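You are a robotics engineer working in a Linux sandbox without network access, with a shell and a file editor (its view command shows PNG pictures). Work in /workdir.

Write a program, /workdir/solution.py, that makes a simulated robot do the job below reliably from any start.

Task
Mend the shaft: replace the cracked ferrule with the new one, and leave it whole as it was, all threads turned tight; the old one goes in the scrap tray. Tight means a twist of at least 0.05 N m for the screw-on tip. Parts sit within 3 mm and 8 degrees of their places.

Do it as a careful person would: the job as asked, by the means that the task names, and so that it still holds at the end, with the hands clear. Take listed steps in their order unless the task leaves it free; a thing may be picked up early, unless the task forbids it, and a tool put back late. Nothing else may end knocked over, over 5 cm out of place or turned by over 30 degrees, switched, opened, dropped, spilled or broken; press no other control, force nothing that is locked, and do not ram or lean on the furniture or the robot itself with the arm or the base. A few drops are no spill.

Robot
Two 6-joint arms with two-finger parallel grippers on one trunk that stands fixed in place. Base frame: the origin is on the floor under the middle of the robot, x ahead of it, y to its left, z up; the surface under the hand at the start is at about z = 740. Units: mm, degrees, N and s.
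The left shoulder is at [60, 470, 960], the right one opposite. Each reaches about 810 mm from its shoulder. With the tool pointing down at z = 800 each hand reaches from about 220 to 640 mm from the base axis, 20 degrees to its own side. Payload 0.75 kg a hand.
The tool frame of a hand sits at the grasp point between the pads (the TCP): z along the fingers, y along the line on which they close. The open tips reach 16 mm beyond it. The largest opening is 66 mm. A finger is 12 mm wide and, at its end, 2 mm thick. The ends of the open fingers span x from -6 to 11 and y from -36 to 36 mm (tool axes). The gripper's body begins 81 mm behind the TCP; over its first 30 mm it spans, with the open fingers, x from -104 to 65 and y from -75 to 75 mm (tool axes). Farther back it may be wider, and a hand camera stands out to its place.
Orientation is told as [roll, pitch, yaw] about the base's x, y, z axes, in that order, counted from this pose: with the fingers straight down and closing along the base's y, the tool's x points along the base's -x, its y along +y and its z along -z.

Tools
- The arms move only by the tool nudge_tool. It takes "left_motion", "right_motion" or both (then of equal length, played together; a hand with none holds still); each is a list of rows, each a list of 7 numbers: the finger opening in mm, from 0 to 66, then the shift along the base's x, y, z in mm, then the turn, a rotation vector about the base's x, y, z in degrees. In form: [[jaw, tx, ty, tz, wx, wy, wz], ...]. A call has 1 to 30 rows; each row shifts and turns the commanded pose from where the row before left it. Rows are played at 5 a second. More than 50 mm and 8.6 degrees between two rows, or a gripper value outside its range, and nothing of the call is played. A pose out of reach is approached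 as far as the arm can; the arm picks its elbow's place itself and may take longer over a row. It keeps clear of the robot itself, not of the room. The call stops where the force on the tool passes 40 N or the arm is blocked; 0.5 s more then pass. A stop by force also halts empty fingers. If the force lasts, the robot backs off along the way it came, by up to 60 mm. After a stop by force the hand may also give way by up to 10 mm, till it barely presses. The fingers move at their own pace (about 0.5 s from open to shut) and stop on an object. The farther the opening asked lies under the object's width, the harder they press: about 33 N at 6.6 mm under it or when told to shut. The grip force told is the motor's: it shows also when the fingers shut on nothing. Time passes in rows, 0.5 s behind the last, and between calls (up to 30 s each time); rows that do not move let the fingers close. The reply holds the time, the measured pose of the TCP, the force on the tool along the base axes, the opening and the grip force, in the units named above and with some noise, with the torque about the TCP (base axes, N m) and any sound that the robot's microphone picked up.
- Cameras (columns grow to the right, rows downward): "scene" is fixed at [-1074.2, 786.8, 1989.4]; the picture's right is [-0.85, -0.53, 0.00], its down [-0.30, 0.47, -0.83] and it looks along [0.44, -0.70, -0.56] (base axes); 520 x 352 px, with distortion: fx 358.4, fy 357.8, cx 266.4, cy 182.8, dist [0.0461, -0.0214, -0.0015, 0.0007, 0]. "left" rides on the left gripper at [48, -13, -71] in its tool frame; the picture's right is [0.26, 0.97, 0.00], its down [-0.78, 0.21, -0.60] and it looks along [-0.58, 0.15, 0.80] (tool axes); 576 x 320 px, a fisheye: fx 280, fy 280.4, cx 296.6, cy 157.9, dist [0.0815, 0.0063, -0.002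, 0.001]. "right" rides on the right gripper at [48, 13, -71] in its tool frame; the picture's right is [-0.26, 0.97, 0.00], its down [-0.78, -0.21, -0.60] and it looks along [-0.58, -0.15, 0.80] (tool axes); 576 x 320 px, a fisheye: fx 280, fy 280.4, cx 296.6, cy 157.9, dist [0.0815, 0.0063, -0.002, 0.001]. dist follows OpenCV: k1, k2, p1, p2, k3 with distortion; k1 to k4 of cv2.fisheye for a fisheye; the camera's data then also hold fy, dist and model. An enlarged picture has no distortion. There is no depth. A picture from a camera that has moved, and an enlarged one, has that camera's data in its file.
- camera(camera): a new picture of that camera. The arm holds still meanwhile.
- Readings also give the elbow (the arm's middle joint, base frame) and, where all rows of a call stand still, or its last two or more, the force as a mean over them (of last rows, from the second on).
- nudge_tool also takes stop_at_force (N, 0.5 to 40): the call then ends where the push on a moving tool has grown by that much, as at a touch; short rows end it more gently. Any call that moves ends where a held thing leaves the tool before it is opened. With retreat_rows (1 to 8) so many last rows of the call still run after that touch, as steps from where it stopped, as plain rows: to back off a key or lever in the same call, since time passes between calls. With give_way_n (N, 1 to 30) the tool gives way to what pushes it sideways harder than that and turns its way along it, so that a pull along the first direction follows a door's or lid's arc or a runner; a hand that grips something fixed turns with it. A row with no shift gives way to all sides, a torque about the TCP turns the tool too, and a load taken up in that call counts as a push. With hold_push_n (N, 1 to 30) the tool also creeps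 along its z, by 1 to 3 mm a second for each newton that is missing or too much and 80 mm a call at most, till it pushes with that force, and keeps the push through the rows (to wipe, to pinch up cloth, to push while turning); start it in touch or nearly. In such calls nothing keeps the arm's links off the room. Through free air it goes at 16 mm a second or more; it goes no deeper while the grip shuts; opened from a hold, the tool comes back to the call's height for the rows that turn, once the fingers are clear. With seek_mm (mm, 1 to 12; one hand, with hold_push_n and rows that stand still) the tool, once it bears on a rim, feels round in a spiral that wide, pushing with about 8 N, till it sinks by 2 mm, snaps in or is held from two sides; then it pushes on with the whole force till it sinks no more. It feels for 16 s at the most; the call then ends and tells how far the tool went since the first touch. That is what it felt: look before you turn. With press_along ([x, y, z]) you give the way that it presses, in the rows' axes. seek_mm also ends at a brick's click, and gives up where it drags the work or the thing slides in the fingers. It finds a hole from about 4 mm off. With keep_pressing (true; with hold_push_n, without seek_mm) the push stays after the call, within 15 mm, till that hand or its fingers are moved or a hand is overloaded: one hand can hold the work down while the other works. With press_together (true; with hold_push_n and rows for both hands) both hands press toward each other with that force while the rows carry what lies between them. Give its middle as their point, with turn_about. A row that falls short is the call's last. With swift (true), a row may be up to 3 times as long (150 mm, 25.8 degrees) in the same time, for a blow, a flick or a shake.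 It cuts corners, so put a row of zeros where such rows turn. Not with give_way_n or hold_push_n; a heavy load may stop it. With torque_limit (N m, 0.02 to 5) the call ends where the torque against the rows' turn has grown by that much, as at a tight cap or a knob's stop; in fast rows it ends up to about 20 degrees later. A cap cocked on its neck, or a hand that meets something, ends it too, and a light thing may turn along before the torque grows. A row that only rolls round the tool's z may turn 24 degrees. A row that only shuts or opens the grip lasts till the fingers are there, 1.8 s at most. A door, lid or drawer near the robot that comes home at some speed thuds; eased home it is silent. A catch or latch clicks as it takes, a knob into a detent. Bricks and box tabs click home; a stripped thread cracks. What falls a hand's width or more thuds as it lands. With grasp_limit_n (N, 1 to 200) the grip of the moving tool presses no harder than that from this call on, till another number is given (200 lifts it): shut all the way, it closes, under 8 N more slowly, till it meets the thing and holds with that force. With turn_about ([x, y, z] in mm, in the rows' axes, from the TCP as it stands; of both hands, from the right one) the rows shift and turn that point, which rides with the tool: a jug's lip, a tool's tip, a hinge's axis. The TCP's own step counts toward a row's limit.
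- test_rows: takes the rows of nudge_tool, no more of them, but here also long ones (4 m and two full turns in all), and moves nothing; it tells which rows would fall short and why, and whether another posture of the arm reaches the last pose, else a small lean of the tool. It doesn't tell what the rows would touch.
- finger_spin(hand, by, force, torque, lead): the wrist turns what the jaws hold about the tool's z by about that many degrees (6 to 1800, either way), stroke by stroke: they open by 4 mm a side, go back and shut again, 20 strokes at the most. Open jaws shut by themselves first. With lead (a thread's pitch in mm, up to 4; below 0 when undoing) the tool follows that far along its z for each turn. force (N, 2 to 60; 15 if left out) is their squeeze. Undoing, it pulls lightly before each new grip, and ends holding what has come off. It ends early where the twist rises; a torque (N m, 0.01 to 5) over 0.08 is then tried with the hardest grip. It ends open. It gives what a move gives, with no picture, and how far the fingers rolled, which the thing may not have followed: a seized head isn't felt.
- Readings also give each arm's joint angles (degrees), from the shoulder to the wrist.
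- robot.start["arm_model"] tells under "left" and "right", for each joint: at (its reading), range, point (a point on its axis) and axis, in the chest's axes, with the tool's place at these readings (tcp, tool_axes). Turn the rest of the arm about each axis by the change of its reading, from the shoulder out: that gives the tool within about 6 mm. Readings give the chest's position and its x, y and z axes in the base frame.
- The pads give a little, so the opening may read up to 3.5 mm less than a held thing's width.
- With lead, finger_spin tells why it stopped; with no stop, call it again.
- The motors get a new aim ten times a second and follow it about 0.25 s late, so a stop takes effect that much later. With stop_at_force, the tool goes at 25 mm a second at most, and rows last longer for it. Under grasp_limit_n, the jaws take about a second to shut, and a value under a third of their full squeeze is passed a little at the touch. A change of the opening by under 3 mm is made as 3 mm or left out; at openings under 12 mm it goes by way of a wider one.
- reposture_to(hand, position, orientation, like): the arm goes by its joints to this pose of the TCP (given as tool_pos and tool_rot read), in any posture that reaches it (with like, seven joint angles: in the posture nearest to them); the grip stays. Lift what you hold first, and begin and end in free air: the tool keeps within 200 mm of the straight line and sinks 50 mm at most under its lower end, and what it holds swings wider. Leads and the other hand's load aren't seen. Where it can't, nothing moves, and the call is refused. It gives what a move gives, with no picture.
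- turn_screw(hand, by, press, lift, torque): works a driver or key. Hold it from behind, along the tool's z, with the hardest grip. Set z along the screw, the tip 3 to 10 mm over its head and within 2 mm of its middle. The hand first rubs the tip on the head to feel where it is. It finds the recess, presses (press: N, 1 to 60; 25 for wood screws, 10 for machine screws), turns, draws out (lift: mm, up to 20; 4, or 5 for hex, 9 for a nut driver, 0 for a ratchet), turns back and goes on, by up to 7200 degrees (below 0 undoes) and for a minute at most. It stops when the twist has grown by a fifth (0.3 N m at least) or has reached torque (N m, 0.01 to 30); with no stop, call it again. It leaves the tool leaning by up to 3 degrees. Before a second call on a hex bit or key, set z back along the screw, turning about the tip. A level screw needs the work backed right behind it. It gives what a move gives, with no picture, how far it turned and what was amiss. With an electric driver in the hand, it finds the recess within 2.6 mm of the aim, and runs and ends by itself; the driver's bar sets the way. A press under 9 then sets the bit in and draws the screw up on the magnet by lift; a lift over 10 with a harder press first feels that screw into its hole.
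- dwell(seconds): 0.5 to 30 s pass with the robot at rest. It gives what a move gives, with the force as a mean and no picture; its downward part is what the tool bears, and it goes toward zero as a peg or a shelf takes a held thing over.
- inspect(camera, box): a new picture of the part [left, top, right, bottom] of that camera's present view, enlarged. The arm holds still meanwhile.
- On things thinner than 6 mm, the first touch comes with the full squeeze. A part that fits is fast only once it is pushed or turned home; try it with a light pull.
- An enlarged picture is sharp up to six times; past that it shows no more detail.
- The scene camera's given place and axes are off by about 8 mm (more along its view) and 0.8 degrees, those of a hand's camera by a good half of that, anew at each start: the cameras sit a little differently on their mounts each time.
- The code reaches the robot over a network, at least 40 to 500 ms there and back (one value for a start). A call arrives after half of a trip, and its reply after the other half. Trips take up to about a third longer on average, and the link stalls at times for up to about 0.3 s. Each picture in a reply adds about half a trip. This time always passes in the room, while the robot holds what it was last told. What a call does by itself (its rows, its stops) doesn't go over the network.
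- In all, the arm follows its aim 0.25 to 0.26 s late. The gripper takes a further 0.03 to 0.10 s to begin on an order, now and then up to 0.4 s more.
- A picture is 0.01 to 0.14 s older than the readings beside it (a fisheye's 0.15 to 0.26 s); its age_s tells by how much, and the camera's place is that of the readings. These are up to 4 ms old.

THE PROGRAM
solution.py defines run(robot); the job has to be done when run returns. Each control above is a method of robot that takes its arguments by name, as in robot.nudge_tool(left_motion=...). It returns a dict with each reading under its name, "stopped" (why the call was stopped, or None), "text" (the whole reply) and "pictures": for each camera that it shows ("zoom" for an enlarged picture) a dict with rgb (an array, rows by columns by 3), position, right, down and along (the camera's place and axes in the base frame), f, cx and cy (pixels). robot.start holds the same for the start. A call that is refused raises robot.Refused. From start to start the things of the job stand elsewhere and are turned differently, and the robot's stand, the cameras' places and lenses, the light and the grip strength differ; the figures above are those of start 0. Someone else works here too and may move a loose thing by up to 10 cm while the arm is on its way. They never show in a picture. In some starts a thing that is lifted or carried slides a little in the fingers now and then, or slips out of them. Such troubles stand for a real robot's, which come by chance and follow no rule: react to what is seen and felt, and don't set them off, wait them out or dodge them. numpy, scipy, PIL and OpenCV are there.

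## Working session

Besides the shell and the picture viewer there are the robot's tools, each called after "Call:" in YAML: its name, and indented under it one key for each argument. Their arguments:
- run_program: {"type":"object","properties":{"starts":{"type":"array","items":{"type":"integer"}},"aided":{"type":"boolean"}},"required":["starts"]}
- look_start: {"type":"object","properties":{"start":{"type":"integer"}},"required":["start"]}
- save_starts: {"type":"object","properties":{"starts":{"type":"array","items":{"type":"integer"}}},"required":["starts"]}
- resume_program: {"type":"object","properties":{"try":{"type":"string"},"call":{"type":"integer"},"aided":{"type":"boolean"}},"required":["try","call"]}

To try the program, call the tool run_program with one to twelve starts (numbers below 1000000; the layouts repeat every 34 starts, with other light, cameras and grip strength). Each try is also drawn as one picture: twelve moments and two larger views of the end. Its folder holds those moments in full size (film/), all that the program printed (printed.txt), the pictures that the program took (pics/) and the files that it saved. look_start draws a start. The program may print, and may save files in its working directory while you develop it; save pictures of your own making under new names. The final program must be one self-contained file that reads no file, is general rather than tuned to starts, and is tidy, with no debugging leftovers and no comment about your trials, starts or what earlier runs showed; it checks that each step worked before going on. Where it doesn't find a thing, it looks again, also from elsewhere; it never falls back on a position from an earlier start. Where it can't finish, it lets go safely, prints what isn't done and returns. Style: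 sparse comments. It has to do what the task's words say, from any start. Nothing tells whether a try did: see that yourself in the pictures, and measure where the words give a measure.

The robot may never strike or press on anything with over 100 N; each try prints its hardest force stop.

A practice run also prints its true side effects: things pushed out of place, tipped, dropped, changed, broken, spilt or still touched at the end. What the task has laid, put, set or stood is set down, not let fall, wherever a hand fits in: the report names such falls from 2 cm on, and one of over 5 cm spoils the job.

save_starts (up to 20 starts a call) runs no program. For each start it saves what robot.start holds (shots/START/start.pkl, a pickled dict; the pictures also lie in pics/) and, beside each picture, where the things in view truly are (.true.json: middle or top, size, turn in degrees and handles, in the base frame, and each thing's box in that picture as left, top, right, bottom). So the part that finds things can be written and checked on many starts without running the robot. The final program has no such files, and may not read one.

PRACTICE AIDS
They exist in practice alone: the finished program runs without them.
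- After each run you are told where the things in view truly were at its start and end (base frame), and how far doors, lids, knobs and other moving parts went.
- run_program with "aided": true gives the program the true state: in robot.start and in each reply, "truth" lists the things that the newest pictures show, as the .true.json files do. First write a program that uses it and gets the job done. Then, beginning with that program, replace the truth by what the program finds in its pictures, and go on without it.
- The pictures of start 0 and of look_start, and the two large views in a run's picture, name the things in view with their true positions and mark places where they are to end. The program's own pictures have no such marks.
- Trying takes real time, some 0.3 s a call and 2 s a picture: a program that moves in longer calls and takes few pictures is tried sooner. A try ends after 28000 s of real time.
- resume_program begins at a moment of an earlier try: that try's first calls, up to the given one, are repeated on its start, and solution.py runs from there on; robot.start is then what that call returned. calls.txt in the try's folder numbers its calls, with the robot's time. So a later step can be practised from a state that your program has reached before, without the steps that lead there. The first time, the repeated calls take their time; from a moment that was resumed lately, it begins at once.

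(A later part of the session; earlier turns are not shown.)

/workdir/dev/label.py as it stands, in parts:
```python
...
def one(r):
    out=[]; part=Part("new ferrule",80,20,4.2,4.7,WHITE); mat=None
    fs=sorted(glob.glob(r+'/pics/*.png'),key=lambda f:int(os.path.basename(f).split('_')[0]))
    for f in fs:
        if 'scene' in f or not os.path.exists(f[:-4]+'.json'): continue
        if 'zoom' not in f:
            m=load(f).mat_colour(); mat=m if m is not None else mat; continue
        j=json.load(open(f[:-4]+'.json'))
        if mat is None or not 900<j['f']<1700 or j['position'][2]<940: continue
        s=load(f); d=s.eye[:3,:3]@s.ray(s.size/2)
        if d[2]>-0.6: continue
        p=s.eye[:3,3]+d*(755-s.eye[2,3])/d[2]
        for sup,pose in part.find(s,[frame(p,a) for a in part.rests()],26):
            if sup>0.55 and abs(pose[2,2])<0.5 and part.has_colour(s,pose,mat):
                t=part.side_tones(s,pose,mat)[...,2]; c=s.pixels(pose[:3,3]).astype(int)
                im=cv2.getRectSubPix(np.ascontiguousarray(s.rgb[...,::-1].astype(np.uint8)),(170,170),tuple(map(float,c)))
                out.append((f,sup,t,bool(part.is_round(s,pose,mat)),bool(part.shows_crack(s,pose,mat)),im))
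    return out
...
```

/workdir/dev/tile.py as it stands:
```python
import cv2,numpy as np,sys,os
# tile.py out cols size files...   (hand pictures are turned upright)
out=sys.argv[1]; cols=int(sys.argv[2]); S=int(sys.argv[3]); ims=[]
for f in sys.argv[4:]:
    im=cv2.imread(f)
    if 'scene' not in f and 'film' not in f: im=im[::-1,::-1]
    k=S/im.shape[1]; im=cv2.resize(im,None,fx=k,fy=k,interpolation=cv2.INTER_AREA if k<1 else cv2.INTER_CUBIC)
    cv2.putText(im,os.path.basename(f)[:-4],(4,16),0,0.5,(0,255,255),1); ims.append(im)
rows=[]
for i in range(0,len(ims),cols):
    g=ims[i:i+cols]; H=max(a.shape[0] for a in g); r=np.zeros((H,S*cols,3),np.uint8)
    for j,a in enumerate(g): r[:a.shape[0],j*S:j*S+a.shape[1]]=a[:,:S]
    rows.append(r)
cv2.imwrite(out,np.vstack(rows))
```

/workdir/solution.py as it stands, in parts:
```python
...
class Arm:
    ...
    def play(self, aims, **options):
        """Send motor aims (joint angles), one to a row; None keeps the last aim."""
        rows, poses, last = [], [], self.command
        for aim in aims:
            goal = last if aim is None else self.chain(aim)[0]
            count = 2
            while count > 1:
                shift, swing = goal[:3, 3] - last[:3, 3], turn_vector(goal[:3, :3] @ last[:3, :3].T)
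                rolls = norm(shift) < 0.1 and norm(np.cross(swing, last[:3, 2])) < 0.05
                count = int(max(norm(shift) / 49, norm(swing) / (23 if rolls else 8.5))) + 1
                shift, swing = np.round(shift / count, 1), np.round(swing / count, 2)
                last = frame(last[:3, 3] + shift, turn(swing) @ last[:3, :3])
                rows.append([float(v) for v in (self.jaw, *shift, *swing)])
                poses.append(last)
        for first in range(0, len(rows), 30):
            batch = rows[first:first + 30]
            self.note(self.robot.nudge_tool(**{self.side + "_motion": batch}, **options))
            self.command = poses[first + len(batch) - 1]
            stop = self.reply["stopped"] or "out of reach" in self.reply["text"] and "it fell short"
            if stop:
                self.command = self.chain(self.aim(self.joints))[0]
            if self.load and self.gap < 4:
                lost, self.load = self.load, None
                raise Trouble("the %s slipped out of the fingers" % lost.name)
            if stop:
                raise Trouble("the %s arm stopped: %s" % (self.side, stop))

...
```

Call:
run_program:
  starts: [410,411,413,416,419,421,422,425,428,431,434,438]
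  aided: false

```text
start 410: the program ran to its end; ended at 807 s after 449 calls; force stops 0; side effects: none; picture: runs/056_start410/film.png
truly, at the start (base frame, mm): new ferrule middle [455.0, 48.0, 750.0], turned -82.0 degrees; brass collar middle [378.0, -45.0, 844.0], turned -90.0 degrees; screw-on tip middle [378.0, -45.0, 854.0], turned -90.0 degrees; cracked ferrule middle [378.0, -45.0, 830.0], turned -90.0 degrees; scrap top [328.0, -203.0, 744.0], turned -116.0 degrees; tip parts board middle [261.0, 88.0, 747.0], turned -73.0 degrees; scrap tray middle [328.0, -203.0, 752.0], turned -116.0 degrees; green tip tin middle [338.0, 350.0, 749.0], turned -90.0 degrees; ferrule leaflet middle [610.0, -53.0, 873.0], turned -83.0 degrees
truly, at the end (base frame, mm): new ferrule middle [378.0, -45.0, 830.0], turned -100.0 degrees; brass collar middle [378.0, -45.0, 844.0], turned -76.0 degrees; screw-on tip middle [378.0, -45.0, 854.0], turned 130.0 degrees; cracked ferrule middle [328.0, -203.0, 754.0], turned 14.0 degrees; scrap top [328.0, -203.0, 744.0], turned -116.0 degrees; card box right front ear middle [261.0, 452.0, 741.0], turned to -0.0 degrees (shut 90.0, open 0.0); green tip tin middle [338.0, 350.0, 749.0], turned -90.0 degrees; card box right side middle [351.0, 452.0, 741.0], turned to 0.0 degrees (shut 90.0, open 0.0); card box front wall middle [263.0, 560.0, 741.0], turned to -0.0 degrees (shut 90.0, open 0.0); card box wall top middle [238.0, 560.0, 741.0], turned to -0.0 degrees (shut 90.0, open 0.0); card box inner wall middle [214.0, 560.0, 741.0], turned to 0.0 degrees (shut 90.0, open 0.0); card box middle [352.0, 560.0, 741.0], turned -90.0 degrees; card box right back ear middle [439.0, 452.0, 741.0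], turned to 0.0 degrees (shut 90.0, open 0.0); scrap tray middle [328.0, -203.0, 752.0], turned -116.0 degrees; card box back wall middle [440.0, 560.0, 741.0], turned to -0.0 degrees (shut 90.0, open 0.0); card box left front ear middle [261.0, 668.0, 741.0], turned to -0.0 degrees (shut 90.0, open 0.0)
truly, parts that move: card box right side turns from 90 (shut) to 0 (open) degrees: 0 at the start, 0 to 0 on the way, 0 at the end; card box right front ear turns from 90 (shut) to 0 (open) degrees: -0 at the start, -0 to -0 on the way, -0 at the end; card box right back ear turns from 90 (shut) to 0 (open) degrees: 0 at the start, 0 to 0 on the way, 0 at the end; card box front wall turns from 90 (shut) to 0 (open) degrees: -0 at the start, -0 to -0 on the way, -0 at the end; card box wall top turns from 90 (shut) to 0 (open) degrees: -0 at the start, -0 to -0 on the way, -0 at the end; card box inner wall turns from 90 (shut) to 0 (open) degrees: 0 at the start, 0 to 0 on the way, 0 at the end; card box back wall turns from 90 (shut) to 0 (open) degrees: -0 at the start, -0 to -0 on the way, -0 at the end; card box left front ear turns from 90 (shut) to 0 (open) degrees: -0 at the start, -0 to -0 on the way, -0 at the end
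The shaft is mended and the cracked ferrule is in the scrap tray.

start 411: the program ran to its end; ended at 1152 s after 604 calls; force stops 0; side effects: none; picture: runs/056_start411/film.png
truly, at the start (base frame, mm): new ferrule middle [479.0, 174.0, 759.0], turned 56.0 degrees; brass collar middle [428.0, 5.0, 844.0], turned -90.0 degrees; screw-on tip middle [428.0, 5.0, 854.0], turned -90.0 degrees; cracked ferrule middle [428.0, 5.0, 830.0], turned -90.0 degrees; scrap top [342.0, -86.0, 744.0], turned -87.0 degrees; scrap tray middle [342.0, -86.0, 752.0], turned -87.0 degrees; tip parts board middle [497.0, 112.0, 747.0], turned -128.0 degrees; green tip tin middle [388.0, 400.0, 749.0], turned -90.0 degrees; card box right side middle [401.0, 502.0, 741.0], turned to 0.0 degrees (shut 90.0, open 0.0); card box right front ear middle [311.0, 502.0, 741.0], turned to -0.0 degrees (shut 90.0, open 0.0); card box right back ear middle [489.0, 502.0, 741.0], turned to 0.0 degrees (shut 90.0, open 0.0)
truly, at the end (base frame, mm): new ferrule middle [428.0, 5.0, 830.0], turned 40.0 degrees; brass collar middle [428.0, 5.0, 844.0], turned -79.0 degrees; screw-on tip middle [428.0, 5.0, 854.0], turned 36.0 degrees; cracked ferrule middle [346.0, -92.0, 754.0], turned -120.0 degrees; scrap top [342.0, -86.0, 744.0], turned -87.0 degrees; green tip tin middle [388.0, 400.0, 749.0], turned -90.0 degrees; card box right front ear middle [311.0, 502.0, 741.0], turned to -0.0 degrees (shut 90.0, open 0.0); card box right side middle [401.0, 502.0, 741.0], turned to 0.0 degrees (shut 90.0, open 0.0); card box wall top middle [288.0, 610.0, 741.0], turned to -0.0 degrees (shut 90.0, open 0.0); card box front wall middle [313.0, 610.0, 741.0],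 turned to -0.0 degrees (shut 90.0, open 0.0); card box inner wall middle [264.0, 610.0, 741.0], turned to 0.0 degrees (shut 90.0, open 0.0); card box right back ear middle [489.0, 502.0, 741.0], turned to 0.0 degrees (shut 90.0, open 0.0); card box middle [401.0, 610.0, 741.0], turned -90.0 degrees; card box back wall middle [490.0, 610.0, 741.0], turned to -0.0 degrees (shut 90.0, open 0.0); card box left front ear middle [311.0, 718.0, 741.0], turned to -0.0 degrees (shut 90.0, open 0.0); card box right lid wing middle [575.0, 512.0, 741.0], turned to 0.0 degrees (shut 90.0, open 0.0)
truly, parts that move: card box right side turns from 90 (shut) to 0 (open) degrees: 0 at the start, 0 to 0 on the way, 0 at the end; card box right front ear turns from 90 (shut) to 0 (open) degrees: -0 at the start, -0 to -0 on the way, -0 at the end; card box right back ear turns from 90 (shut) to 0 (open) degrees: 0 at the start, 0 to 0 on the way, 0 at the end; card box right lid wing turns from 90 (shut) to 0 (open) degrees: 0 at the start, 0 to 0 on the way, 0 at the end; card box back wall turns from 90 (shut) to 0 (open) degrees: -0 at the start, -0 to -0 on the way, -0 at the end; card box lid turns from 90 (shut) to 0 (open) degrees: -0 at the start, -0 to -0 on the way, -0 at the end; card box inner wall turns from 90 (shut) to 0 (open) degrees: 0 at the start, 0 to 0 on the way, 0 at the end; card box wall top turns from 90 (shut) to 0 (open) degrees: -0 at the start, -0 to -0 on the way, -0 at the end
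The shaft is mended and the cracked ferrule is in the scrap tray.

start 413: the program ran to its end; ended at 806 s after 425 calls; force stops 0; side effects: none; picture: runs/056_start413/film.png
truly, at the start (base frame, mm): new ferrule middle [367.0, 18.0, 750.0], turned 20.0 degrees; brass collar middle [428.0, 55.0, 844.0], turned -90.0 degrees; screw-on tip middle [428.0, 55.0, 854.0], turned -90.0 degrees; cracked ferrule middle [428.0, 55.0, 830.0], turned -90.0 degrees; scrap top [322.0, -84.0, 744.0], turned -64.0 degrees; tip parts board middle [303.0, 197.0, 747.0], turned -104.0 degrees; scrap tray middle [322.0, -84.0, 752.0], turned -64.0 degrees; ferrule leaflet middle [673.0, 125.0, 873.0], turned -74.0 degrees; green tip tin middle [388.0, 450.0, 749.0], turned -90.0 degrees
truly, at the end (base frame, mm): new ferrule middle [428.0, 55.0, 830.0], turned 4.0 degrees; brass collar middle [428.0, 54.0, 844.0], turned -93.0 degrees; screw-on tip middle [428.0, 55.0, 854.0], turned -11.0 degrees; cracked ferrule middle [326.0, -87.0, 754.0], turned -123.0 degrees; scrap top [322.0, -84.0, 744.0], turned -64.0 degrees; green tip tin middle [388.0, 450.0, 749.0], turned -90.0 degrees; card box right front ear middle [311.0, 552.0, 741.0], turned to -0.0 degrees (shut 90.0, open 0.0); tip parts board middle [303.0, 197.0, 747.0], turned -104.0 degrees; card box right side middle [402.0, 552.0, 741.0], turned to 0.0 degrees (shut 90.0, open 0.0); card box inner wall middle [264.0, 660.0, 741.0], turned to 0.0 degrees (shut 90.0, open 0.0); card box wall top middle [288.0, 660.0, 741.0], turned to -0.0 degrees (shut 90.0, open 0.0); card box front wall middle [313.0, 660.0, 741.0], turned to -0.0 degrees (shut 90.0, open 0.0); card box right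 back ear middle [489.0, 552.0, 741.0], turned to 0.0 degrees (shut 90.0, open 0.0); card box middle [402.0, 660.0, 741.0], turned -90.0 degrees
truly, parts that move: card box right back ear turns from 90 (shut) to 0 (open) degrees: 0 at the start, 0 to 0 on the way, 0 at the end; card box right front ear turns from 90 (shut) to 0 (open) degrees: -0 at the start, -0 to -0 on the way, -0 at the end; card box right lid wing turns from 90 (shut) to 0 (open) degrees: 0 at the start, 0 to 0 on the way, 0 at the end; card box right side turns from 90 (shut) to 0 (open) degrees: 0 at the start, 0 to 0 on the way, 0 at the end; card box inner wall turns from 90 (shut) to 0 (open) degrees: 0 at the start, 0 to 0 on the way, 0 at the end; card box wall top turns from 90 (shut) to 0 (open) degrees: -0 at the start, -0 to -0 on the way, -0 at the end; card box front wall turns from 90 (shut) to 0 (open) degrees: -0 at the start, -0 to -0 on the way, -0 at the end
The shaft is mended and the cracked ferrule is in the scrap tray.

start 416: the program ran to its end; ended at 671 s after 422 calls; force stops 0; side effects: none; picture: runs/056_start416/film.png
truly, at the start (base frame, mm): new ferrule middle [429.0, 61.0, 759.0], turned -36.0 degrees; brass collar middle [428.0, -145.0, 844.0], turned -90.0 degrees; screw-on tip middle [428.0, -145.0, 854.0], turned -90.0 degrees; cracked ferrule middle [428.0, -145.0, 830.0], turned -90.0 degrees; scrap top [312.0, -167.0, 744.0], turned -110.0 degrees; scrap tray middle [312.0, -167.0, 752.0], turned -110.0 degrees; tip parts board middle [378.0, 17.0, 747.0], turned -83.0 degrees; ferrule leaflet middle [615.0, -63.0, 873.0], turned -82.0 degrees; green tip tin middle [388.0, 250.0, 749.0], turned -90.0 degrees
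truly, at the end (base frame, mm): new ferrule middle [428.0, -145.0, 830.0], turned 10.0 degrees; brass collar middle [428.0, -145.0, 844.0], turned -92.0 degrees; screw-on tip middle [428.0, -145.0, 854.0], turned 116.0 degrees; cracked ferrule middle [314.0, -169.0, 754.0], turned 15.0 degrees; scrap top [312.0, -167.0, 744.0], turned -110.0 degrees; card box wall top middle [288.0, 460.0, 741.0], turned to -0.0 degrees (shut 90.0, open 0.0); card box inner wall middle [264.0, 460.0, 741.0], turned to 0.0 degrees (shut 90.0, open 0.0); card box front wall middle [313.0, 460.0, 741.0], turned to -0.0 degrees (shut 90.0, open 0.0); card box right front ear middle [311.0, 352.0, 741.0], turned to -0.0 degrees (shut 90.0, open 0.0); card box middle [401.0, 460.0, 741.0], turned -90.0 degrees; card box right side middle [401.0, 352.0, 741.0], turned to 0.0 degrees (shut 90.0, open 0.0); card box left front ear middle [311.0, 568.0, 741.0], turned to -0.0 degrees (shut 90.0, open 0.0); card box left side middle [402.0, 568.0, 741.0], turned to 0.0 degrees (shut 90.0, open 0.0); green tip tin middle [388.0, 250.0, 749.0], turned -90.0 degrees; card box back wall middle [490.0, 460.0, 741.0], turned to -0.0 degrees (shut 90.0, open 0.0); card box right back ear middle [489.0, 352.0, 741.0], turned to 0.0 degrees (shut 90.0, open 0.0)
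truly, parts that move: card box right front ear turns from 90 (shut) to 0 (open) degrees: -0 at the start, -0 to -0 on the way, -0 at the end; card box right side turns from 90 (shut) to 0 (open) degrees: 0 at the start, 0 to 0 on the way, 0 at the end; card box right back ear turns from 90 (shut) to 0 (open) degrees: 0 at the start, 0 to 0 on the way, 0 at the end; card box front wall turns from 90 (shut) to 0 (open) degrees: -0 at the start, -0 to -0 on the way, -0 at the end; card box wall top turns from 90 (shut) to 0 (open) degrees: -0 at the start, -0 to -0 on the way, -0 at the end; card box inner wall turns from 90 (shut) to 0 (open) degrees: 0 at the start, 0 to 0 on the way, 0 at the end; card box left front ear turns from 90 (shut) to 0 (open) degrees: -0 at the start, -0 to -0 on the way, -0 at the end; card box left side turns from 90 (shut) to 0 (open) degrees: 0 at the start, 0 to 0 on the way, 0 at the end
The shaft is mended and the cracked ferrule is in the scrap tray.

start 419: the program ran to its end; ended at 956 s after 494 calls; force stops 0; side effects: none; picture: runs/056_start419/film.png
truly, at the start (base frame, mm): new ferrule middle [397.0, 203.0, 746.0], turned 90.0 degrees; brass collar middle [378.0, -45.0, 844.0], turned -90.0 degrees; screw-on tip middle [378.0, -45.0, 854.0], turned -90.0 degrees; cracked ferrule middle [378.0, -45.0, 830.0], turned -90.0 degrees; scrap top [362.0, -182.0, 744.0], turned 112.0 degrees; tip parts board middle [376.0, 113.0, 747.0], turned -90.0 degrees; scrap tray middle [362.0, -182.0, 752.0], turned 112.0 degrees; ferrule leaflet middle [629.0, -39.0, 873.0], turned -88.0 degrees; green tip tin middle [338.0, 350.0, 749.0], turned -90.0 degrees
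truly, at the end (base frame, mm): new ferrule middle [378.0, -45.0, 830.0], turned -167.0 degrees; brass collar middle [378.0, -45.0, 844.0], turned -91.0 degrees; screw-on tip middle [378.0, -45.0, 854.0], turned 95.0 degrees; cracked ferrule middle [362.0, -185.0, 754.0], turned -120.0 degrees; scrap top [362.0, -182.0, 744.0], turned 112.0 degrees; green tip tin middle [338.0, 350.0, 749.0], turned -90.0 degrees; card box right side middle [351.0, 452.0, 741.0], turned to 0.0 degrees (shut 90.0, open 0.0); card box right back ear middle [439.0, 452.0, 741.0], turned to 0.0 degrees (shut 90.0, open 0.0); scrap tray middle [362.0, -182.0, 752.0], turned 112.0 degrees; card box lid middle [523.0, 560.0, 741.0], turned to -0.0 degrees (shut 90.0, open 0.0)
truly, parts that move: card box right side turns from 90 (shut) to 0 (open) degrees: 0 at the start, 0 to 0 on the way, 0 at the end; card box right front ear turns from 90 (shut) to 0 (open) degrees: -0 at the start, -0 to -0 on the way, -0 at the end; card box right back ear turns from 90 (shut) to 0 (open) degrees: 0 at the start, 0 to 0 on the way, 0 at the end; card box front wall turns from 90 (shut) to 0 (open) degrees: -0 at the start, -0 to -0 on the way, -0 at the end; card box wall top turns from 90 (shut) to 0 (open) degrees: -0 at the start, -0 to -0 on the way, -0 at the end; card box inner wall turns from 90 (shut) to 0 (open) degrees: 0 at the start, 0 to 0 on the way, 0 at the end; card box back wall turns from 90 (shut) to 0 (open) degrees: -0 at the start, -0 to -0 on the way, -0 at the end; card box right lid wing turns from 90 (shut) to 0 (open) degrees: 0 at the start, 0 to 0 on the way, 0 at the end
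The shaft is mended and the cracked ferrule is in the scrap tray.

start 421: the program ran to its end; ended at 810 s after 500 calls; force stops 0; side effects: none; picture: runs/056_start421/film.png
truly, at the start (base frame, mm): new ferrule middle [474.0, -8.0, 750.0], turned -50.0 degrees; screw-on tip middle [428.0, 55.0, 854.0], turned -90.0 degrees; cracked ferrule middle [428.0, 55.0, 830.0], turned -90.0 degrees; scrap top [332.0, -86.0, 744.0], turned -62.0 degrees; scrap tray middle [332.0, -86.0, 752.0], turned -62.0 degrees; tip parts board middle [412.0, 233.0, 747.0], turned -121.0 degrees; ferrule leaflet middle [623.0, 182.0, 873.0], turned -88.0 degrees; green tip tin middle [388.0, 450.0, 749.0], turned -90.0 degrees
truly, at the end (base frame, mm): new ferrule middle [428.0, 55.0, 830.0], turned 50.0 degrees; brass collar middle [428.0, 55.0, 844.0], turned -91.0 degrees; screw-on tip middle [428.0, 55.0, 854.0], turned 115.0 degrees; cracked ferrule middle [335.0, -89.0, 754.0], turned -91.0 degrees; scrap top [332.0, -86.0, 744.0], turned -62.0 degrees; green tip tin middle [388.0, 450.0, 749.0], turned -90.0 degrees; card box right front ear middle [311.0, 552.0, 741.0], turned to -0.0 degrees (shut 90.0, open 0.0); card box right side middle [401.0, 552.0, 741.0], turned to 0.0 degrees (shut 90.0, open 0.0); tip parts board middle [412.0, 233.0, 747.0], turned -121.0 degrees; card box wall top middle [288.0, 660.0, 741.0], turned to -0.0 degrees (shut 90.0, open 0.0); card box front wall middle [313.0, 660.0, 741.0], turned to -0.0 degrees (shut 90.0, open 0.0); card box inner wall middle [264.0, 660.0, 741.0], turned to 0.0 degrees (shut 90.0, open 0.0); card box middle [401.0, 660.0, 741.0], turned -90.0 degrees; card box back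 wall middle [490.0, 660.0, 741.0], turned to -0.0 degrees (shut 90.0, open 0.0); card box right lid wing middle [575.0, 562.0, 741.0], turned to 0.0 degrees (shut 90.0, open 0.0)
truly, parts that move: card box right front ear turns from 90 (shut) to 0 (open) degrees: -0 at the start, -0 to -0 on the way, -0 at the end; card box right side turns from 90 (shut) to 0 (open) degrees: 0 at the start, 0 to 0 on the way, 0 at the end; card box right back ear turns from 90 (shut) to 0 (open) degrees: 0 at the start, 0 to 0 on the way, 0 at the end; card box wall top turns from 90 (shut) to 0 (open) degrees: -0 at the start, -0 to -0 on the way, -0 at the end; card box front wall turns from 90 (shut) to 0 (open) degrees: -0 at the start, -0 to -0 on the way, -0 at the end; card box inner wall turns from 90 (shut) to 0 (open) degrees: 0 at the start, 0 to 0 on the way, 0 at the end; card box back wall turns from 90 (shut) to 0 (open) degrees: -0 at the start, -0 to -0 on the way, -0 at the end; card box right lid wing turns from 90 (shut) to 0 (open) degrees: 0 at the start, 0 to 0 on the way, 0 at the end
The shaft is mended and the cracked ferrule is in the scrap tray.

start 422: the program ran to its end; ended at 1053 s after 597 calls; force stops 0; side effects: none; picture: runs/056_start422/film.png
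truly, at the start (base frame, mm): new ferrule middle [308.0, 164.0, 759.0], turned 66.0 degrees; brass collar middle [428.0, -45.0, 844.0], turned -90.0 degrees; screw-on tip middle [428.0, -45.0, 854.0], turned -90.0 degrees; cracked ferrule middle [428.0, -45.0, 830.0], turned -90.0 degrees; scrap top [345.0, -153.0, 744.0], turned -121.0 degrees; tip parts board middle [315.0, 111.0, 747.0], turned -62.0 degrees; ferrule leaflet middle [600.0, 81.0, 873.0], turned -92.0 degrees; scrap tray middle [345.0, -153.0, 752.0], turned -121.0 degrees; green tip tin middle [388.0, 350.0, 749.0], turned -90.0 degrees; card box right front ear middle [311.0, 452.0, 741.0], turned to -0.0 degrees (shut 90.0, open 0.0); card box right side middle [401.0, 452.0, 741.0], turned to 0.0 degrees (shut 90.0, open 0.0)
truly, at the end (base frame, mm): new ferrule middle [428.0, -45.0, 830.0], turned 7.0 degrees; brass collar middle [428.0, -44.0, 844.0], turned -91.0 degrees; screw-on tip middle [428.0, -45.0, 854.0], turned 154.0 degrees; cracked ferrule middle [347.0, -154.0, 754.0], turned -165.0 degrees; scrap top [345.0, -153.0, 744.0], turned -121.0 degrees; card box right front ear middle [311.0, 452.0, 741.0], turned to -0.0 degrees (shut 90.0, open 0.0); green tip tin middle [388.0, 350.0, 749.0], turned -90.0 degrees; card box right side middle [401.0, 452.0, 741.0], turned to 0.0 degrees (shut 90.0, open 0.0); card box wall top middle [288.0, 560.0, 741.0], turned to -0.0 degrees (shut 90.0, open 0.0); card box inner wall middle [264.0, 560.0, 741.0], turned to 0.0 degrees (shut 90.0, open 0.0); card box front wall middle [313.0, 560.0, 741.0], turned to -0.0 degrees (shut 90.0, open 0.0); card box middle [401.0, 560.0, 741.0], turned -90.0 degrees; card box right back ear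 middle [489.0, 452.0, 741.0], turned to 0.0 degrees (shut 90.0, open 0.0); card box left front ear middle [311.0, 668.0, 741.0], turned to -0.0 degrees (shut 90.0, open 0.0); card box back wall middle [490.0, 560.0, 741.0], turned to -0.0 degrees (shut 90.0, open 0.0); scrap tray middle [345.0, -153.0, 752.0], turned -121.0 degrees
truly, parts that move: card box right front ear turns from 90 (shut) to 0 (open) degrees: -0 at the start, -0 to -0 on the way, -0 at the end; card box right side turns from 90 (shut) to 0 (open) degrees: 0 at the start, 0 to 0 on the way, 0 at the end; card box right back ear turns from 90 (shut) to 0 (open) degrees: 0 at the start, 0 to 0 on the way, 0 at the end; card box wall top turns from 90 (shut) to 0 (open) degrees: -0 at the start, -0 to -0 on the way, -0 at the end; card box inner wall turns from 90 (shut) to 0 (open) degrees: 0 at the start, 0 to 0 on the way, 0 at the end; card box front wall turns from 90 (shut) to 0 (open) degrees: -0 at the start, -0 to -0 on the way, -0 at the end; card box left front ear turns from 90 (shut) to 0 (open) degrees: -0 at the start, -0 to -0 on the way, -0 at the end; card box back wall turns from 90 (shut) to 0 (open) degrees: -0 at the start, -0 to -0 on the way, -0 at the end
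The shaft is mended and the cracked ferrule is in the scrap tray.

start 425: the program ran to its end; ended at 827 s after 499 calls; force stops 0; side effects: none; picture: runs/056_start425/film.png
truly, at the start (base frame, mm): new ferrule middle [337.0, 195.0, 750.0], turned 20.0 degrees; scrap top [314.0, -171.0, 744.0], turned -72.0 degrees; scrap tray middle [314.0, -171.0, 752.0], turned -72.0 degrees; tip parts board middle [347.0, 114.0, 747.0], turned -80.0 degrees; ferrule leaflet middle [622.0, 27.0, 873.0], turned -98.0 degrees; green tip tin middle [388.0, 350.0, 749.0], turned -90.0 degrees
truly, at the end (base frame, mm): new ferrule middle [428.0, -45.0, 830.0], turned -42.0 degrees; brass collar middle [428.0, -45.0, 844.0], turned -80.0 degrees; screw-on tip middle [428.0, -45.0, 854.0], turned -22.0 degrees; cracked ferrule middle [317.0, -173.0, 754.0], turned -122.0 degrees; scrap top [314.0, -171.0, 744.0], turned -72.0 degrees; card box right front ear middle [311.0, 452.0, 741.0], turned to -0.0 degrees (shut 90.0, open 0.0); green tip tin middle [388.0, 350.0, 749.0], turned -90.0 degrees; card box right side middle [401.0, 452.0, 741.0], turned to 0.0 degrees (shut 90.0, open 0.0); card box front wall middle [313.0, 560.0, 741.0], turned to -0.0 degrees (shut 90.0, open 0.0); card box wall top middle [288.0, 560.0, 741.0], turned to -0.0 degrees (shut 90.0, open 0.0); card box inner wall middle [264.0, 560.0, 741.0], turned to 0.0 degrees (shut 90.0, open 0.0); card box middle [402.0, 560.0, 741.0], turned -90.0 degrees; card box right back ear middle [489.0, 452.0, 741.0], turned to 0.0 degrees (shut 90.0, open 0.0); scrap tray middle [314.0, -171.0, 752.0], turned -72.0 degrees; card box left front ear middle [311.0, 668.0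, 741.0], turned to -0.0 degrees (shut 90.0, open 0.0); card box left side middle [402.0, 668.0, 741.0], turned to 0.0 degrees (shut 90.0, open 0.0)
truly, parts that move: card box right front ear turns from 90 (shut) to 0 (open) degrees: -0 at the start, -0 to -0 on the way, -0 at the end; card box right side turns from 90 (shut) to 0 (open) degrees: 0 at the start, 0 to 0 on the way, 0 at the end; card box right back ear turns from 90 (shut) to 0 (open) degrees: 0 at the start, 0 to 0 on the way, 0 at the end; card box wall top turns from 90 (shut) to 0 (open) degrees: -0 at the start, -0 to -0 on the way, -0 at the end; card box inner wall turns from 90 (shut) to 0 (open) degrees: 0 at the start, 0 to 0 on the way, 0 at the end; card box front wall turns from 90 (shut) to 0 (open) degrees: -0 at the start, -0 to -0 on the way, -0 at the end; card box left front ear turns from 90 (shut) to 0 (open) degrees: -0 at the start, -0 to -0 on the way, -0 at the end; card box back wall turns from 90 (shut) to 0 (open) degrees: -0 at the start, -0 to -0 on the way, -0 at the end
The shaft is mended and the cracked ferrule is in the scrap tray.

start 428: the program ran to its end; ended at 787 s after 427 calls; force stops 0; side effects: none; picture: runs/056_start428/film.png
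truly, at the start (base frame, mm): new ferrule middle [334.0, 198.0, 759.0], turned 53.0 degrees; brass collar middle [428.0, 105.0, 844.0], turned -90.0 degrees; screw-on tip middle [428.0, 105.0, 854.0], turned -90.0 degrees; cracked ferrule middle [428.0, 105.0, 830.0], turned -90.0 degrees; scrap top [374.0, -47.0, 744.0], turned -117.0 degrees; scrap tray middle [374.0, -47.0, 752.0], turned -117.0 degrees; tip parts board middle [344.0, 243.0, 747.0], turned -75.0 degrees; ferrule leaflet middle [655.0, 201.0, 873.0], turned -107.0 degrees; green tip tin middle [388.0, 500.0, 749.0], turned -90.0 degrees
truly, at the end (base frame, mm): new ferrule middle [428.0, 104.0, 830.0], turned 94.0 degrees; brass collar middle [428.0, 104.0, 844.0], turned -90.0 degrees; screw-on tip middle [428.0, 105.0, 854.0], turned 112.0 degrees; cracked ferrule middle [376.0, -50.0, 754.0], turned -74.0 degrees; scrap top [374.0, -47.0, 744.0], turned -117.0 degrees; green tip tin middle [388.0, 500.0, 749.0], turned -90.0 degrees; card box right front ear middle [311.0, 602.0, 741.0], turned to -0.0 degrees (shut 90.0, open 0.0); tip parts board middle [344.0, 243.0, 747.0], turned -75.0 degrees; card box right side middle [402.0, 602.0, 741.0], turned to 0.0 degrees (shut 90.0, open 0.0); card box right back ear middle [489.0, 602.0, 741.0], turned to 0.0 degrees (shut 90.0, open 0.0); card box front wall middle [313.0, 710.0, 741.0], turned to -0.0 degrees (shut 90.0, open 0.0); card box wall top middle [288.0, 710.0, 741.0], turned to -0.0 degrees (shut 90.0, open 0.0); card box inner wall middle [264.0, 710.0, 741.0], turned to 0.0 degrees (shut 90.0, open 0.0); card box middle [402.0, 710.0, 741.0], turned -90.0 degrees; card box right lid wing middle [575.0, 612.0, 741.0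], turned to 0.0 degrees (shut 90.0, open 0.0)
truly, parts that move: card box right front ear turns from 90 (shut) to 0 (open) degrees: -0 at the start, -0 to -0 on the way, -0 at the end; card box right side turns from 90 (shut) to 0 (open) degrees: 0 at the start, 0 to 0 on the way, 0 at the end; card box right back ear turns from 90 (shut) to 0 (open) degrees: 0 at the start, 0 to 0 on the way, 0 at the end; card box right lid wing turns from 90 (shut) to 0 (open) degrees: 0 at the start, 0 to 0 on the way, 0 at the end; card box front wall turns from 90 (shut) to 0 (open) degrees: -0 at the start, -0 to -0 on the way, -0 at the end; card box wall top turns from 90 (shut) to 0 (open) degrees: -0 at the start, -0 to -0 on the way, -0 at the end; card box inner wall turns from 90 (shut) to 0 (open) degrees: 0 at the start, 0 to 0 on the way, 0 at the end
The shaft is mended and the cracked ferrule is in the scrap tray.

start 431: the program ran to its end; ended at 731 s after 408 calls; force stops 0; side effects: none; picture: runs/056_start431/film.png
truly, at the start (base frame, mm): new ferrule middle [326.0, -56.0, 750.0], turned -94.0 degrees; brass collar middle [378.0, -95.0, 844.0], turned -90.0 degrees; screw-on tip middle [378.0, -95.0, 854.0], turned -90.0 degrees; cracked ferrule middle [378.0, -95.0, 830.0], turned -90.0 degrees; scrap top [356.0, -256.0, 744.0], turned -64.0 degrees; tip parts board middle [362.0, 86.0, 747.0], turned -74.0 degrees; scrap tray middle [356.0, -256.0, 752.0], turned -64.0 degrees; ferrule leaflet middle [658.0, -36.0, 873.0], turned -71.0 degrees; green tip tin middle [338.0, 300.0, 749.0], turned -90.0 degrees
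truly, at the end (base frame, mm): new ferrule middle [378.0, -95.0, 830.0], turned -46.0 degrees; brass collar middle [378.0, -95.0, 844.0], turned -76.0 degrees; screw-on tip middle [378.0, -95.0, 854.0], turned 123.0 degrees; cracked ferrule middle [358.0, -257.0, 754.0], turned -105.0 degrees; scrap top [356.0, -256.0, 744.0], turned -64.0 degrees; card box right front ear middle [261.0, 402.0, 741.0], turned to -0.0 degrees (shut 90.0, open 0.0); card box right side middle [351.0, 402.0, 741.0], turned to 0.0 degrees (shut 90.0, open 0.0); card box front wall middle [263.0, 510.0, 741.0], turned to -0.0 degrees (shut 90.0, open 0.0); card box wall top middle [238.0, 510.0, 741.0], turned to -0.0 degrees (shut 90.0, open 0.0); card box inner wall middle [214.0, 510.0, 741.0], turned to 0.0 degrees (shut 90.0, open 0.0); green tip tin middle [338.0, 300.0, 749.0], turned -90.0 degrees; card box middle [352.0, 510.0, 741.0], turned -90.0 degrees; scrap tray middle [356.0, -256.0, 752.0], turned -64.0 degrees; card box right back ear middle [439.0, 402.0, 741.0], turned to 0.0 degrees (shut 90.0, open 0.0); card box back wall middle [440.0, 510.0, 741.0], turned to -0.0 degrees (shut 90.0, open 0.0); card box left front ear middle [261.0, 618.0, 741.0], turned to -0.0 degrees (shut 90.0, open 0.0)
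truly, parts that move: card box right side turns from 90 (shut) to 0 (open) degrees: 0 at the start, 0 to 0 on the way, 0 at the end; card box right front ear turns from 90 (shut) to 0 (open) degrees: -0 at the start, -0 to -0 on the way, -0 at the end; card box right back ear turns from 90 (shut) to 0 (open) degrees: 0 at the start, 0 to 0 on the way, 0 at the end; card box right lid wing turns from 90 (shut) to 0 (open) degrees: 0 at the start, 0 to 0 on the way, 0 at the end; card box front wall turns from 90 (shut) to 0 (open) degrees: -0 at the start, -0 to -0 on the way, -0 at the end; card box wall top turns from 90 (shut) to 0 (open) degrees: -0 at the start, -0 to -0 on the way, -0 at the end; card box inner wall turns from 90 (shut) to 0 (open) degrees: 0 at the start, 0 to 0 on the way, 0 at the end; card box back wall turns from 90 (shut) to 0 (open) degrees: -0 at the start, -0 to -0 on the way, -0 at the end
The shaft is mended and the cracked ferrule is in the scrap tray.

start 434: the program ran to its end; ended at 866 s after 493 calls; force stops 0; side effects: none; picture: runs/056_start434/film.png
truly, at the start (base frame, mm): new ferrule middle [354.0, 98.0, 759.0], turned 163.0 degrees; scrap top [387.0, -84.0, 744.0], turned -61.0 degrees; tip parts board middle [292.0, 112.0, 747.0], turned -93.0 degrees; scrap tray middle [387.0, -84.0, 752.0], turned -61.0 degrees; green tip tin middle [388.0, 450.0, 749.0], turned -90.0 degrees
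truly, at the end (base frame, mm): new ferrule middle [428.0, 55.0, 830.0], turned 103.0 degrees; brass collar middle [428.0, 55.0, 844.0], turned -92.0 degrees; screw-on tip middle [428.0, 55.0, 854.0], turned 127.0 degrees; cracked ferrule middle [387.0, -88.0, 754.0], turned -105.0 degrees; scrap top [387.0, -84.0, 744.0], turned -61.0 degrees; green tip tin middle [388.0, 450.0, 749.0], turned -90.0 degrees; card box right front ear middle [311.0, 552.0, 741.0], turned to -0.0 degrees (shut 90.0, open 0.0); card box right side middle [401.0, 552.0, 741.0], turned to 0.0 degrees (shut 90.0, open 0.0); card box inner wall middle [264.0, 660.0, 741.0], turned to 0.0 degrees (shut 90.0, open 0.0); card box wall top middle [288.0, 660.0, 741.0], turned to -0.0 degrees (shut 90.0, open 0.0); card box front wall middle [313.0, 660.0, 741.0], turned to -0.0 degrees (shut 90.0, open 0.0); card box right back ear middle [489.0, 552.0, 741.0], turned to 0.0 degrees (shut 90.0, open 0.0); card box middle [401.0, 660.0, 741.0], turned -90.0 degrees; tip parts board middle [292.0, 112.0, 747.0], turned -93.0 degrees
truly, parts that move: card box right side turns from 90 (shut) to 0 (open) degrees: 0 at the start, 0 to 0 on the way, 0 at the end; card box right back ear turns from 90 (shut) to 0 (open) degrees: 0 at the start, 0 to 0 on the way, 0 at the end; card box right front ear turns from 90 (shut) to 0 (open) degrees: -0 at the start, -0 to -0 on the way, -0 at the end; card box right lid wing turns from 90 (shut) to 0 (open) degrees: 0 at the start, 0 to 0 on the way, 0 at the end; card box front wall turns from 90 (shut) to 0 (open) degrees: -0 at the start, -0 to -0 on the way, -0 at the end; card box wall top turns from 90 (shut) to 0 (open) degrees: -0 at the start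, -0 to -0 on the way, -0 at the end; card box back wall turns from 90 (shut) to 0 (open) degrees: -0 at the start, -0 to -0 on the way, -0 at the end; card box inner wall turns from 90 (shut) to 0 (open) degrees: 0 at the start, 0 to 0 on the way, 0 at the end
The shaft is mended and the cracked ferrule is in the scrap tray.

start 438: the program ran to its end; ended at 1080 s after 571 calls; force stops 0; side effects: none; picture: runs/056_start438/film.png
truly, at the start (base frame, mm): new ferrule middle [320.0, 65.0, 747.0], turned -97.0 degrees; screw-on tip middle [428.0, -45.0, 854.0], turned -90.0 degrees; cracked ferrule middle [428.0, -45.0, 830.0], turned -90.0 degrees; scrap top [360.0, -119.0, 744.0], turned 27.0 degrees; tip parts board middle [423.0, 134.0, 747.0], turned -101.0 degrees; scrap tray middle [360.0, -119.0, 752.0], turned 27.0 degrees; green tip tin middle [388.0, 350.0, 749.0], turned -90.0 degrees
truly, at the end (base frame, mm): new ferrule middle [428.0, -45.0, 830.0], turned 40.0 degrees; brass collar middle [428.0, -45.0, 844.0], turned -92.0 degrees; screw-on tip middle [428.0, -45.0, 854.0], turned 19.0 degrees; cracked ferrule middle [361.0, -120.0, 754.0], turned -15.0 degrees; scrap top [360.0, -119.0, 744.0], turned 27.0 degrees; card box right side middle [401.0, 452.0, 741.0], turned to 0.0 degrees (shut 90.0, open 0.0); card box front wall middle [313.0, 560.0, 741.0], turned to -0.0 degrees (shut 90.0, open 0.0); card box middle [402.0, 560.0, 741.0], turned -90.0 degrees; card box back wall middle [490.0, 560.0, 741.0], turned to -0.0 degrees (shut 90.0, open 0.0); scrap tray middle [360.0, -119.0, 752.0], turned 27.0 degrees
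truly, parts that move: card box right front ear turns from 90 (shut) to 0 (open) degrees: -0 at the start, -0 to -0 on the way, -0 at the end; card box right side turns from 90 (shut) to 0 (open) degrees: 0 at the start, 0 to 0 on the way, 0 at the end; card box right back ear turns from 90 (shut) to 0 (open) degrees: 0 at the start, 0 to 0 on the way, 0 at the end; card box wall top turns from 90 (shut) to 0 (open) degrees: -0 at the start, -0 to -0 on the way, -0 at the end; card box inner wall turns from 90 (shut) to 0 (open) degrees: 0 at the start, 0 to 0 on the way, 0 at the end; card box front wall turns from 90 (shut) to 0 (open) degrees: -0 at the start, -0 to -0 on the way, -0 at the end; card box left front ear turns from 90 (shut) to 0 (open) degrees: -0 at the start, -0 to -0 on the way, -0 at the end; card box back wall turns from 90 (shut) to 0 (open) degrees: -0 at the start, -0 to -0 on the way, -0 at the end
The shaft is mended and the cracked ferrule is in the scrap tray.
```

```bash
cd /workdir && cp solution.py keep/solution056.py && cmp solution.py runs/056_start438/solution.py && echo same && python3 - <<'E'
import glob,os,re,cv2,numpy as np
rows=[];ends=[]
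def tile(f,txt,S=190):
    im=cv2.imread(f)[::-1,::-1]; s=S/max(im.shape[:2]); im=cv2.resize(im,None,fx=s,fy=s,interpolation=cv2.INTER_AREA)
    t=np.zeros((S,S,3),np.uint8); t[:im.shape[0],:im.shape[1]]=im[:S,:S]; cv2.putText(t,txt,(4,16),0,0.5,(0,255,255),2); return t
for r in sorted(glob.glob('runs/056_*')):
    L=[l.split() for l in open(r+'/calls.txt')]
    s=''.join({'camera':'C','inspect':'I','nudge_tool':'n'}.get(l[3],'x') for l in L)
    sv=[(m.start()+1, m.group().count('C')) for m in re.finditer(r'C(?:[nx]{1,4}C){4,}',s)]
    print(r,len(L),sv)
    pc=[int(l[0]) for l in L if l[3] in('camera','inspect')]
    fs=[f for f in sorted(glob.glob(r+'/pics/*.png')) if not os.path.basename(f).startswith('000')]
    z=[(k,f) for k,f in zip(pc,fs) if 'zoom' in f]
    ends.append(tile([x for x in z if x[0]<sv[-1][0]][-1][1],r[-3:]+' end'))
    for c,n in sv[1:]:
        if n!=7:
            sel=[x for x in z if x[0]<c][-7:]+[x for x in z if x[0]>c][:1]
            rows.append(np.hstack([tile(f,'%s #%d'%(r[-3:],k)) for k,f in sel]))
ends+= [ends[0]*0]*4
cv2.imwrite('/tmp/last12.png',np.vstack([np.hstack(ends[:8]),np.hstack(ends[8:])]+rows))
E
```

```text
same
runs/056_start410 449 [(17, 8)]
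runs/056_start411 604 [(17, 8), (244, 7), (324, 8), (588, 7)]
runs/056_start413 425 [(17, 8), (171, 7), (409, 7)]
runs/056_start416 422 [(17, 8), (181, 7), (406, 7)]
runs/056_start419 494 [(17, 8), (177, 7), (228, 8), (479, 5)]
runs/056_start421 500 [(17, 8), (180, 7), (484, 7)]
runs/056_start422 597 [(17, 8), (234, 7), (355, 8), (581, 7)]
runs/056_start425 499 [(17, 8), (177, 7), (483, 7)]
runs/056_start428 427 [(17, 8), (179, 7), (411, 7)]
runs/056_start431 408 [(17, 8), (170, 7), (392, 7)]
runs/056_start434 493 [(17, 8), (128, 8), (204, 7), (318, 8), (477, 7)]
runs/056_start438 571 [(17, 8), (227, 7), (555, 7)]
```

View /tmp/last12.png

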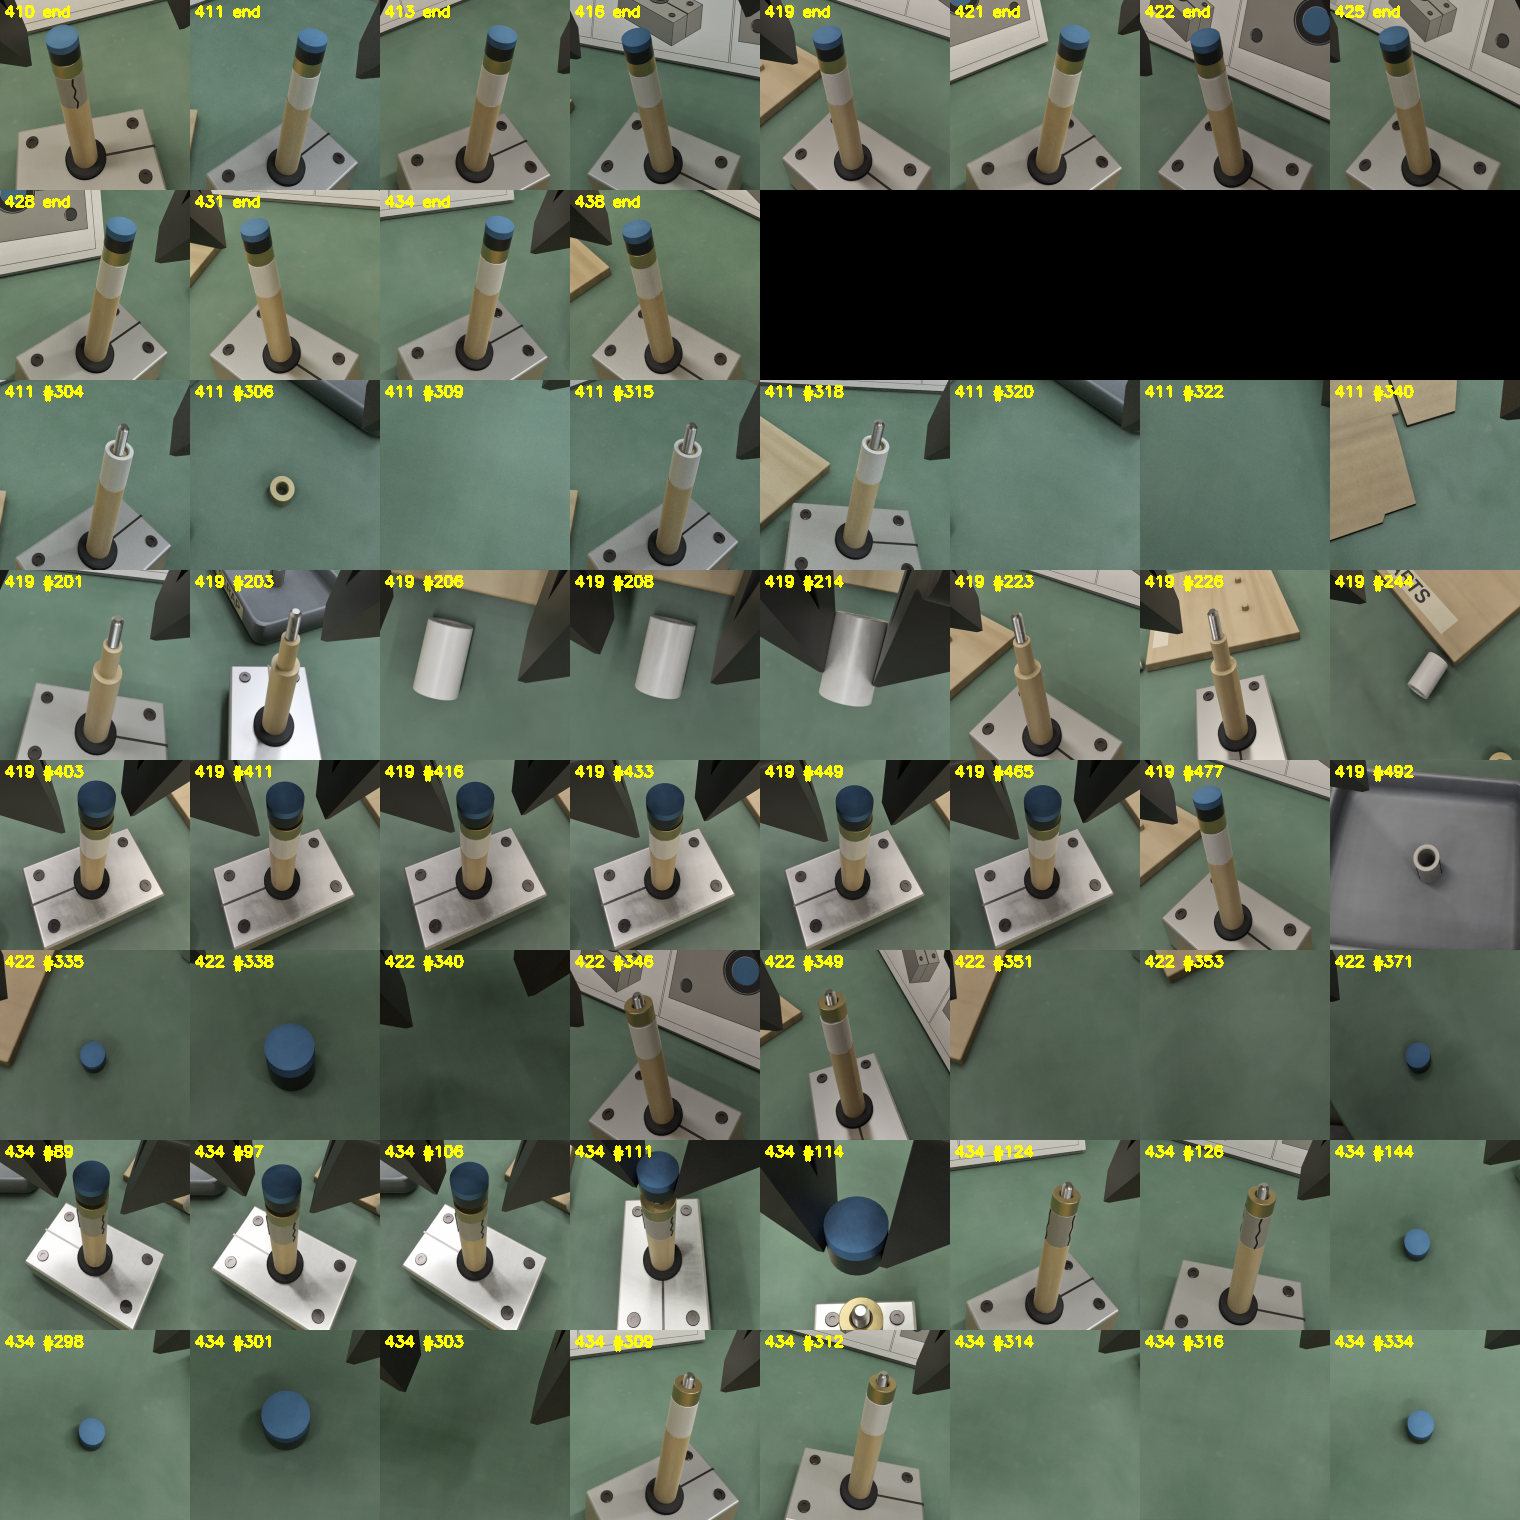

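```bash
cd /workdir && python3 - <<'E'
L=[l.split() for l in open('runs/056_start410/calls.txt')]
print([int(l[0]) for l in L if l[3]=='camera'])
E
python3 dev/tile.py /tmp/e410.png 4 300 $(ls runs/056_start410/pics/*zoom.png | tail -4); cmp solution.py <(cat src/*.py) && grep -c "" solution.py
```

```text
[3, 6, 10, 17, 19, 21, 23, 25, 27, 29, 31, 116, 144, 171, 186, 188, 190, 191, 193, 194, 196, 435, 437, 439, 440, 442, 443, 445]
1693
```

View /tmp/e410.png

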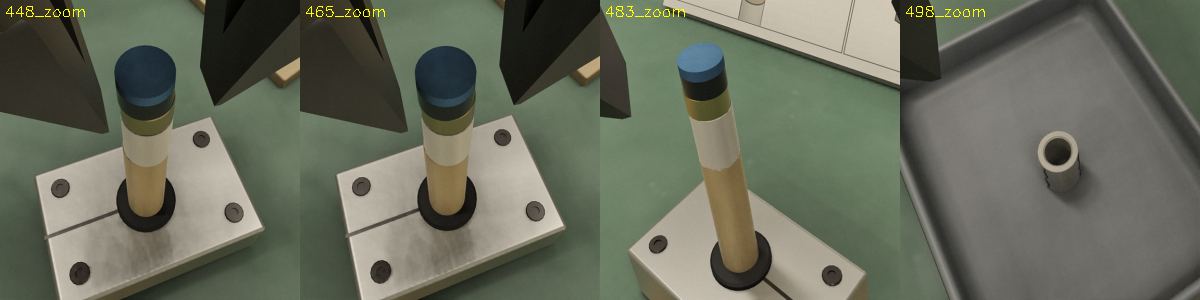

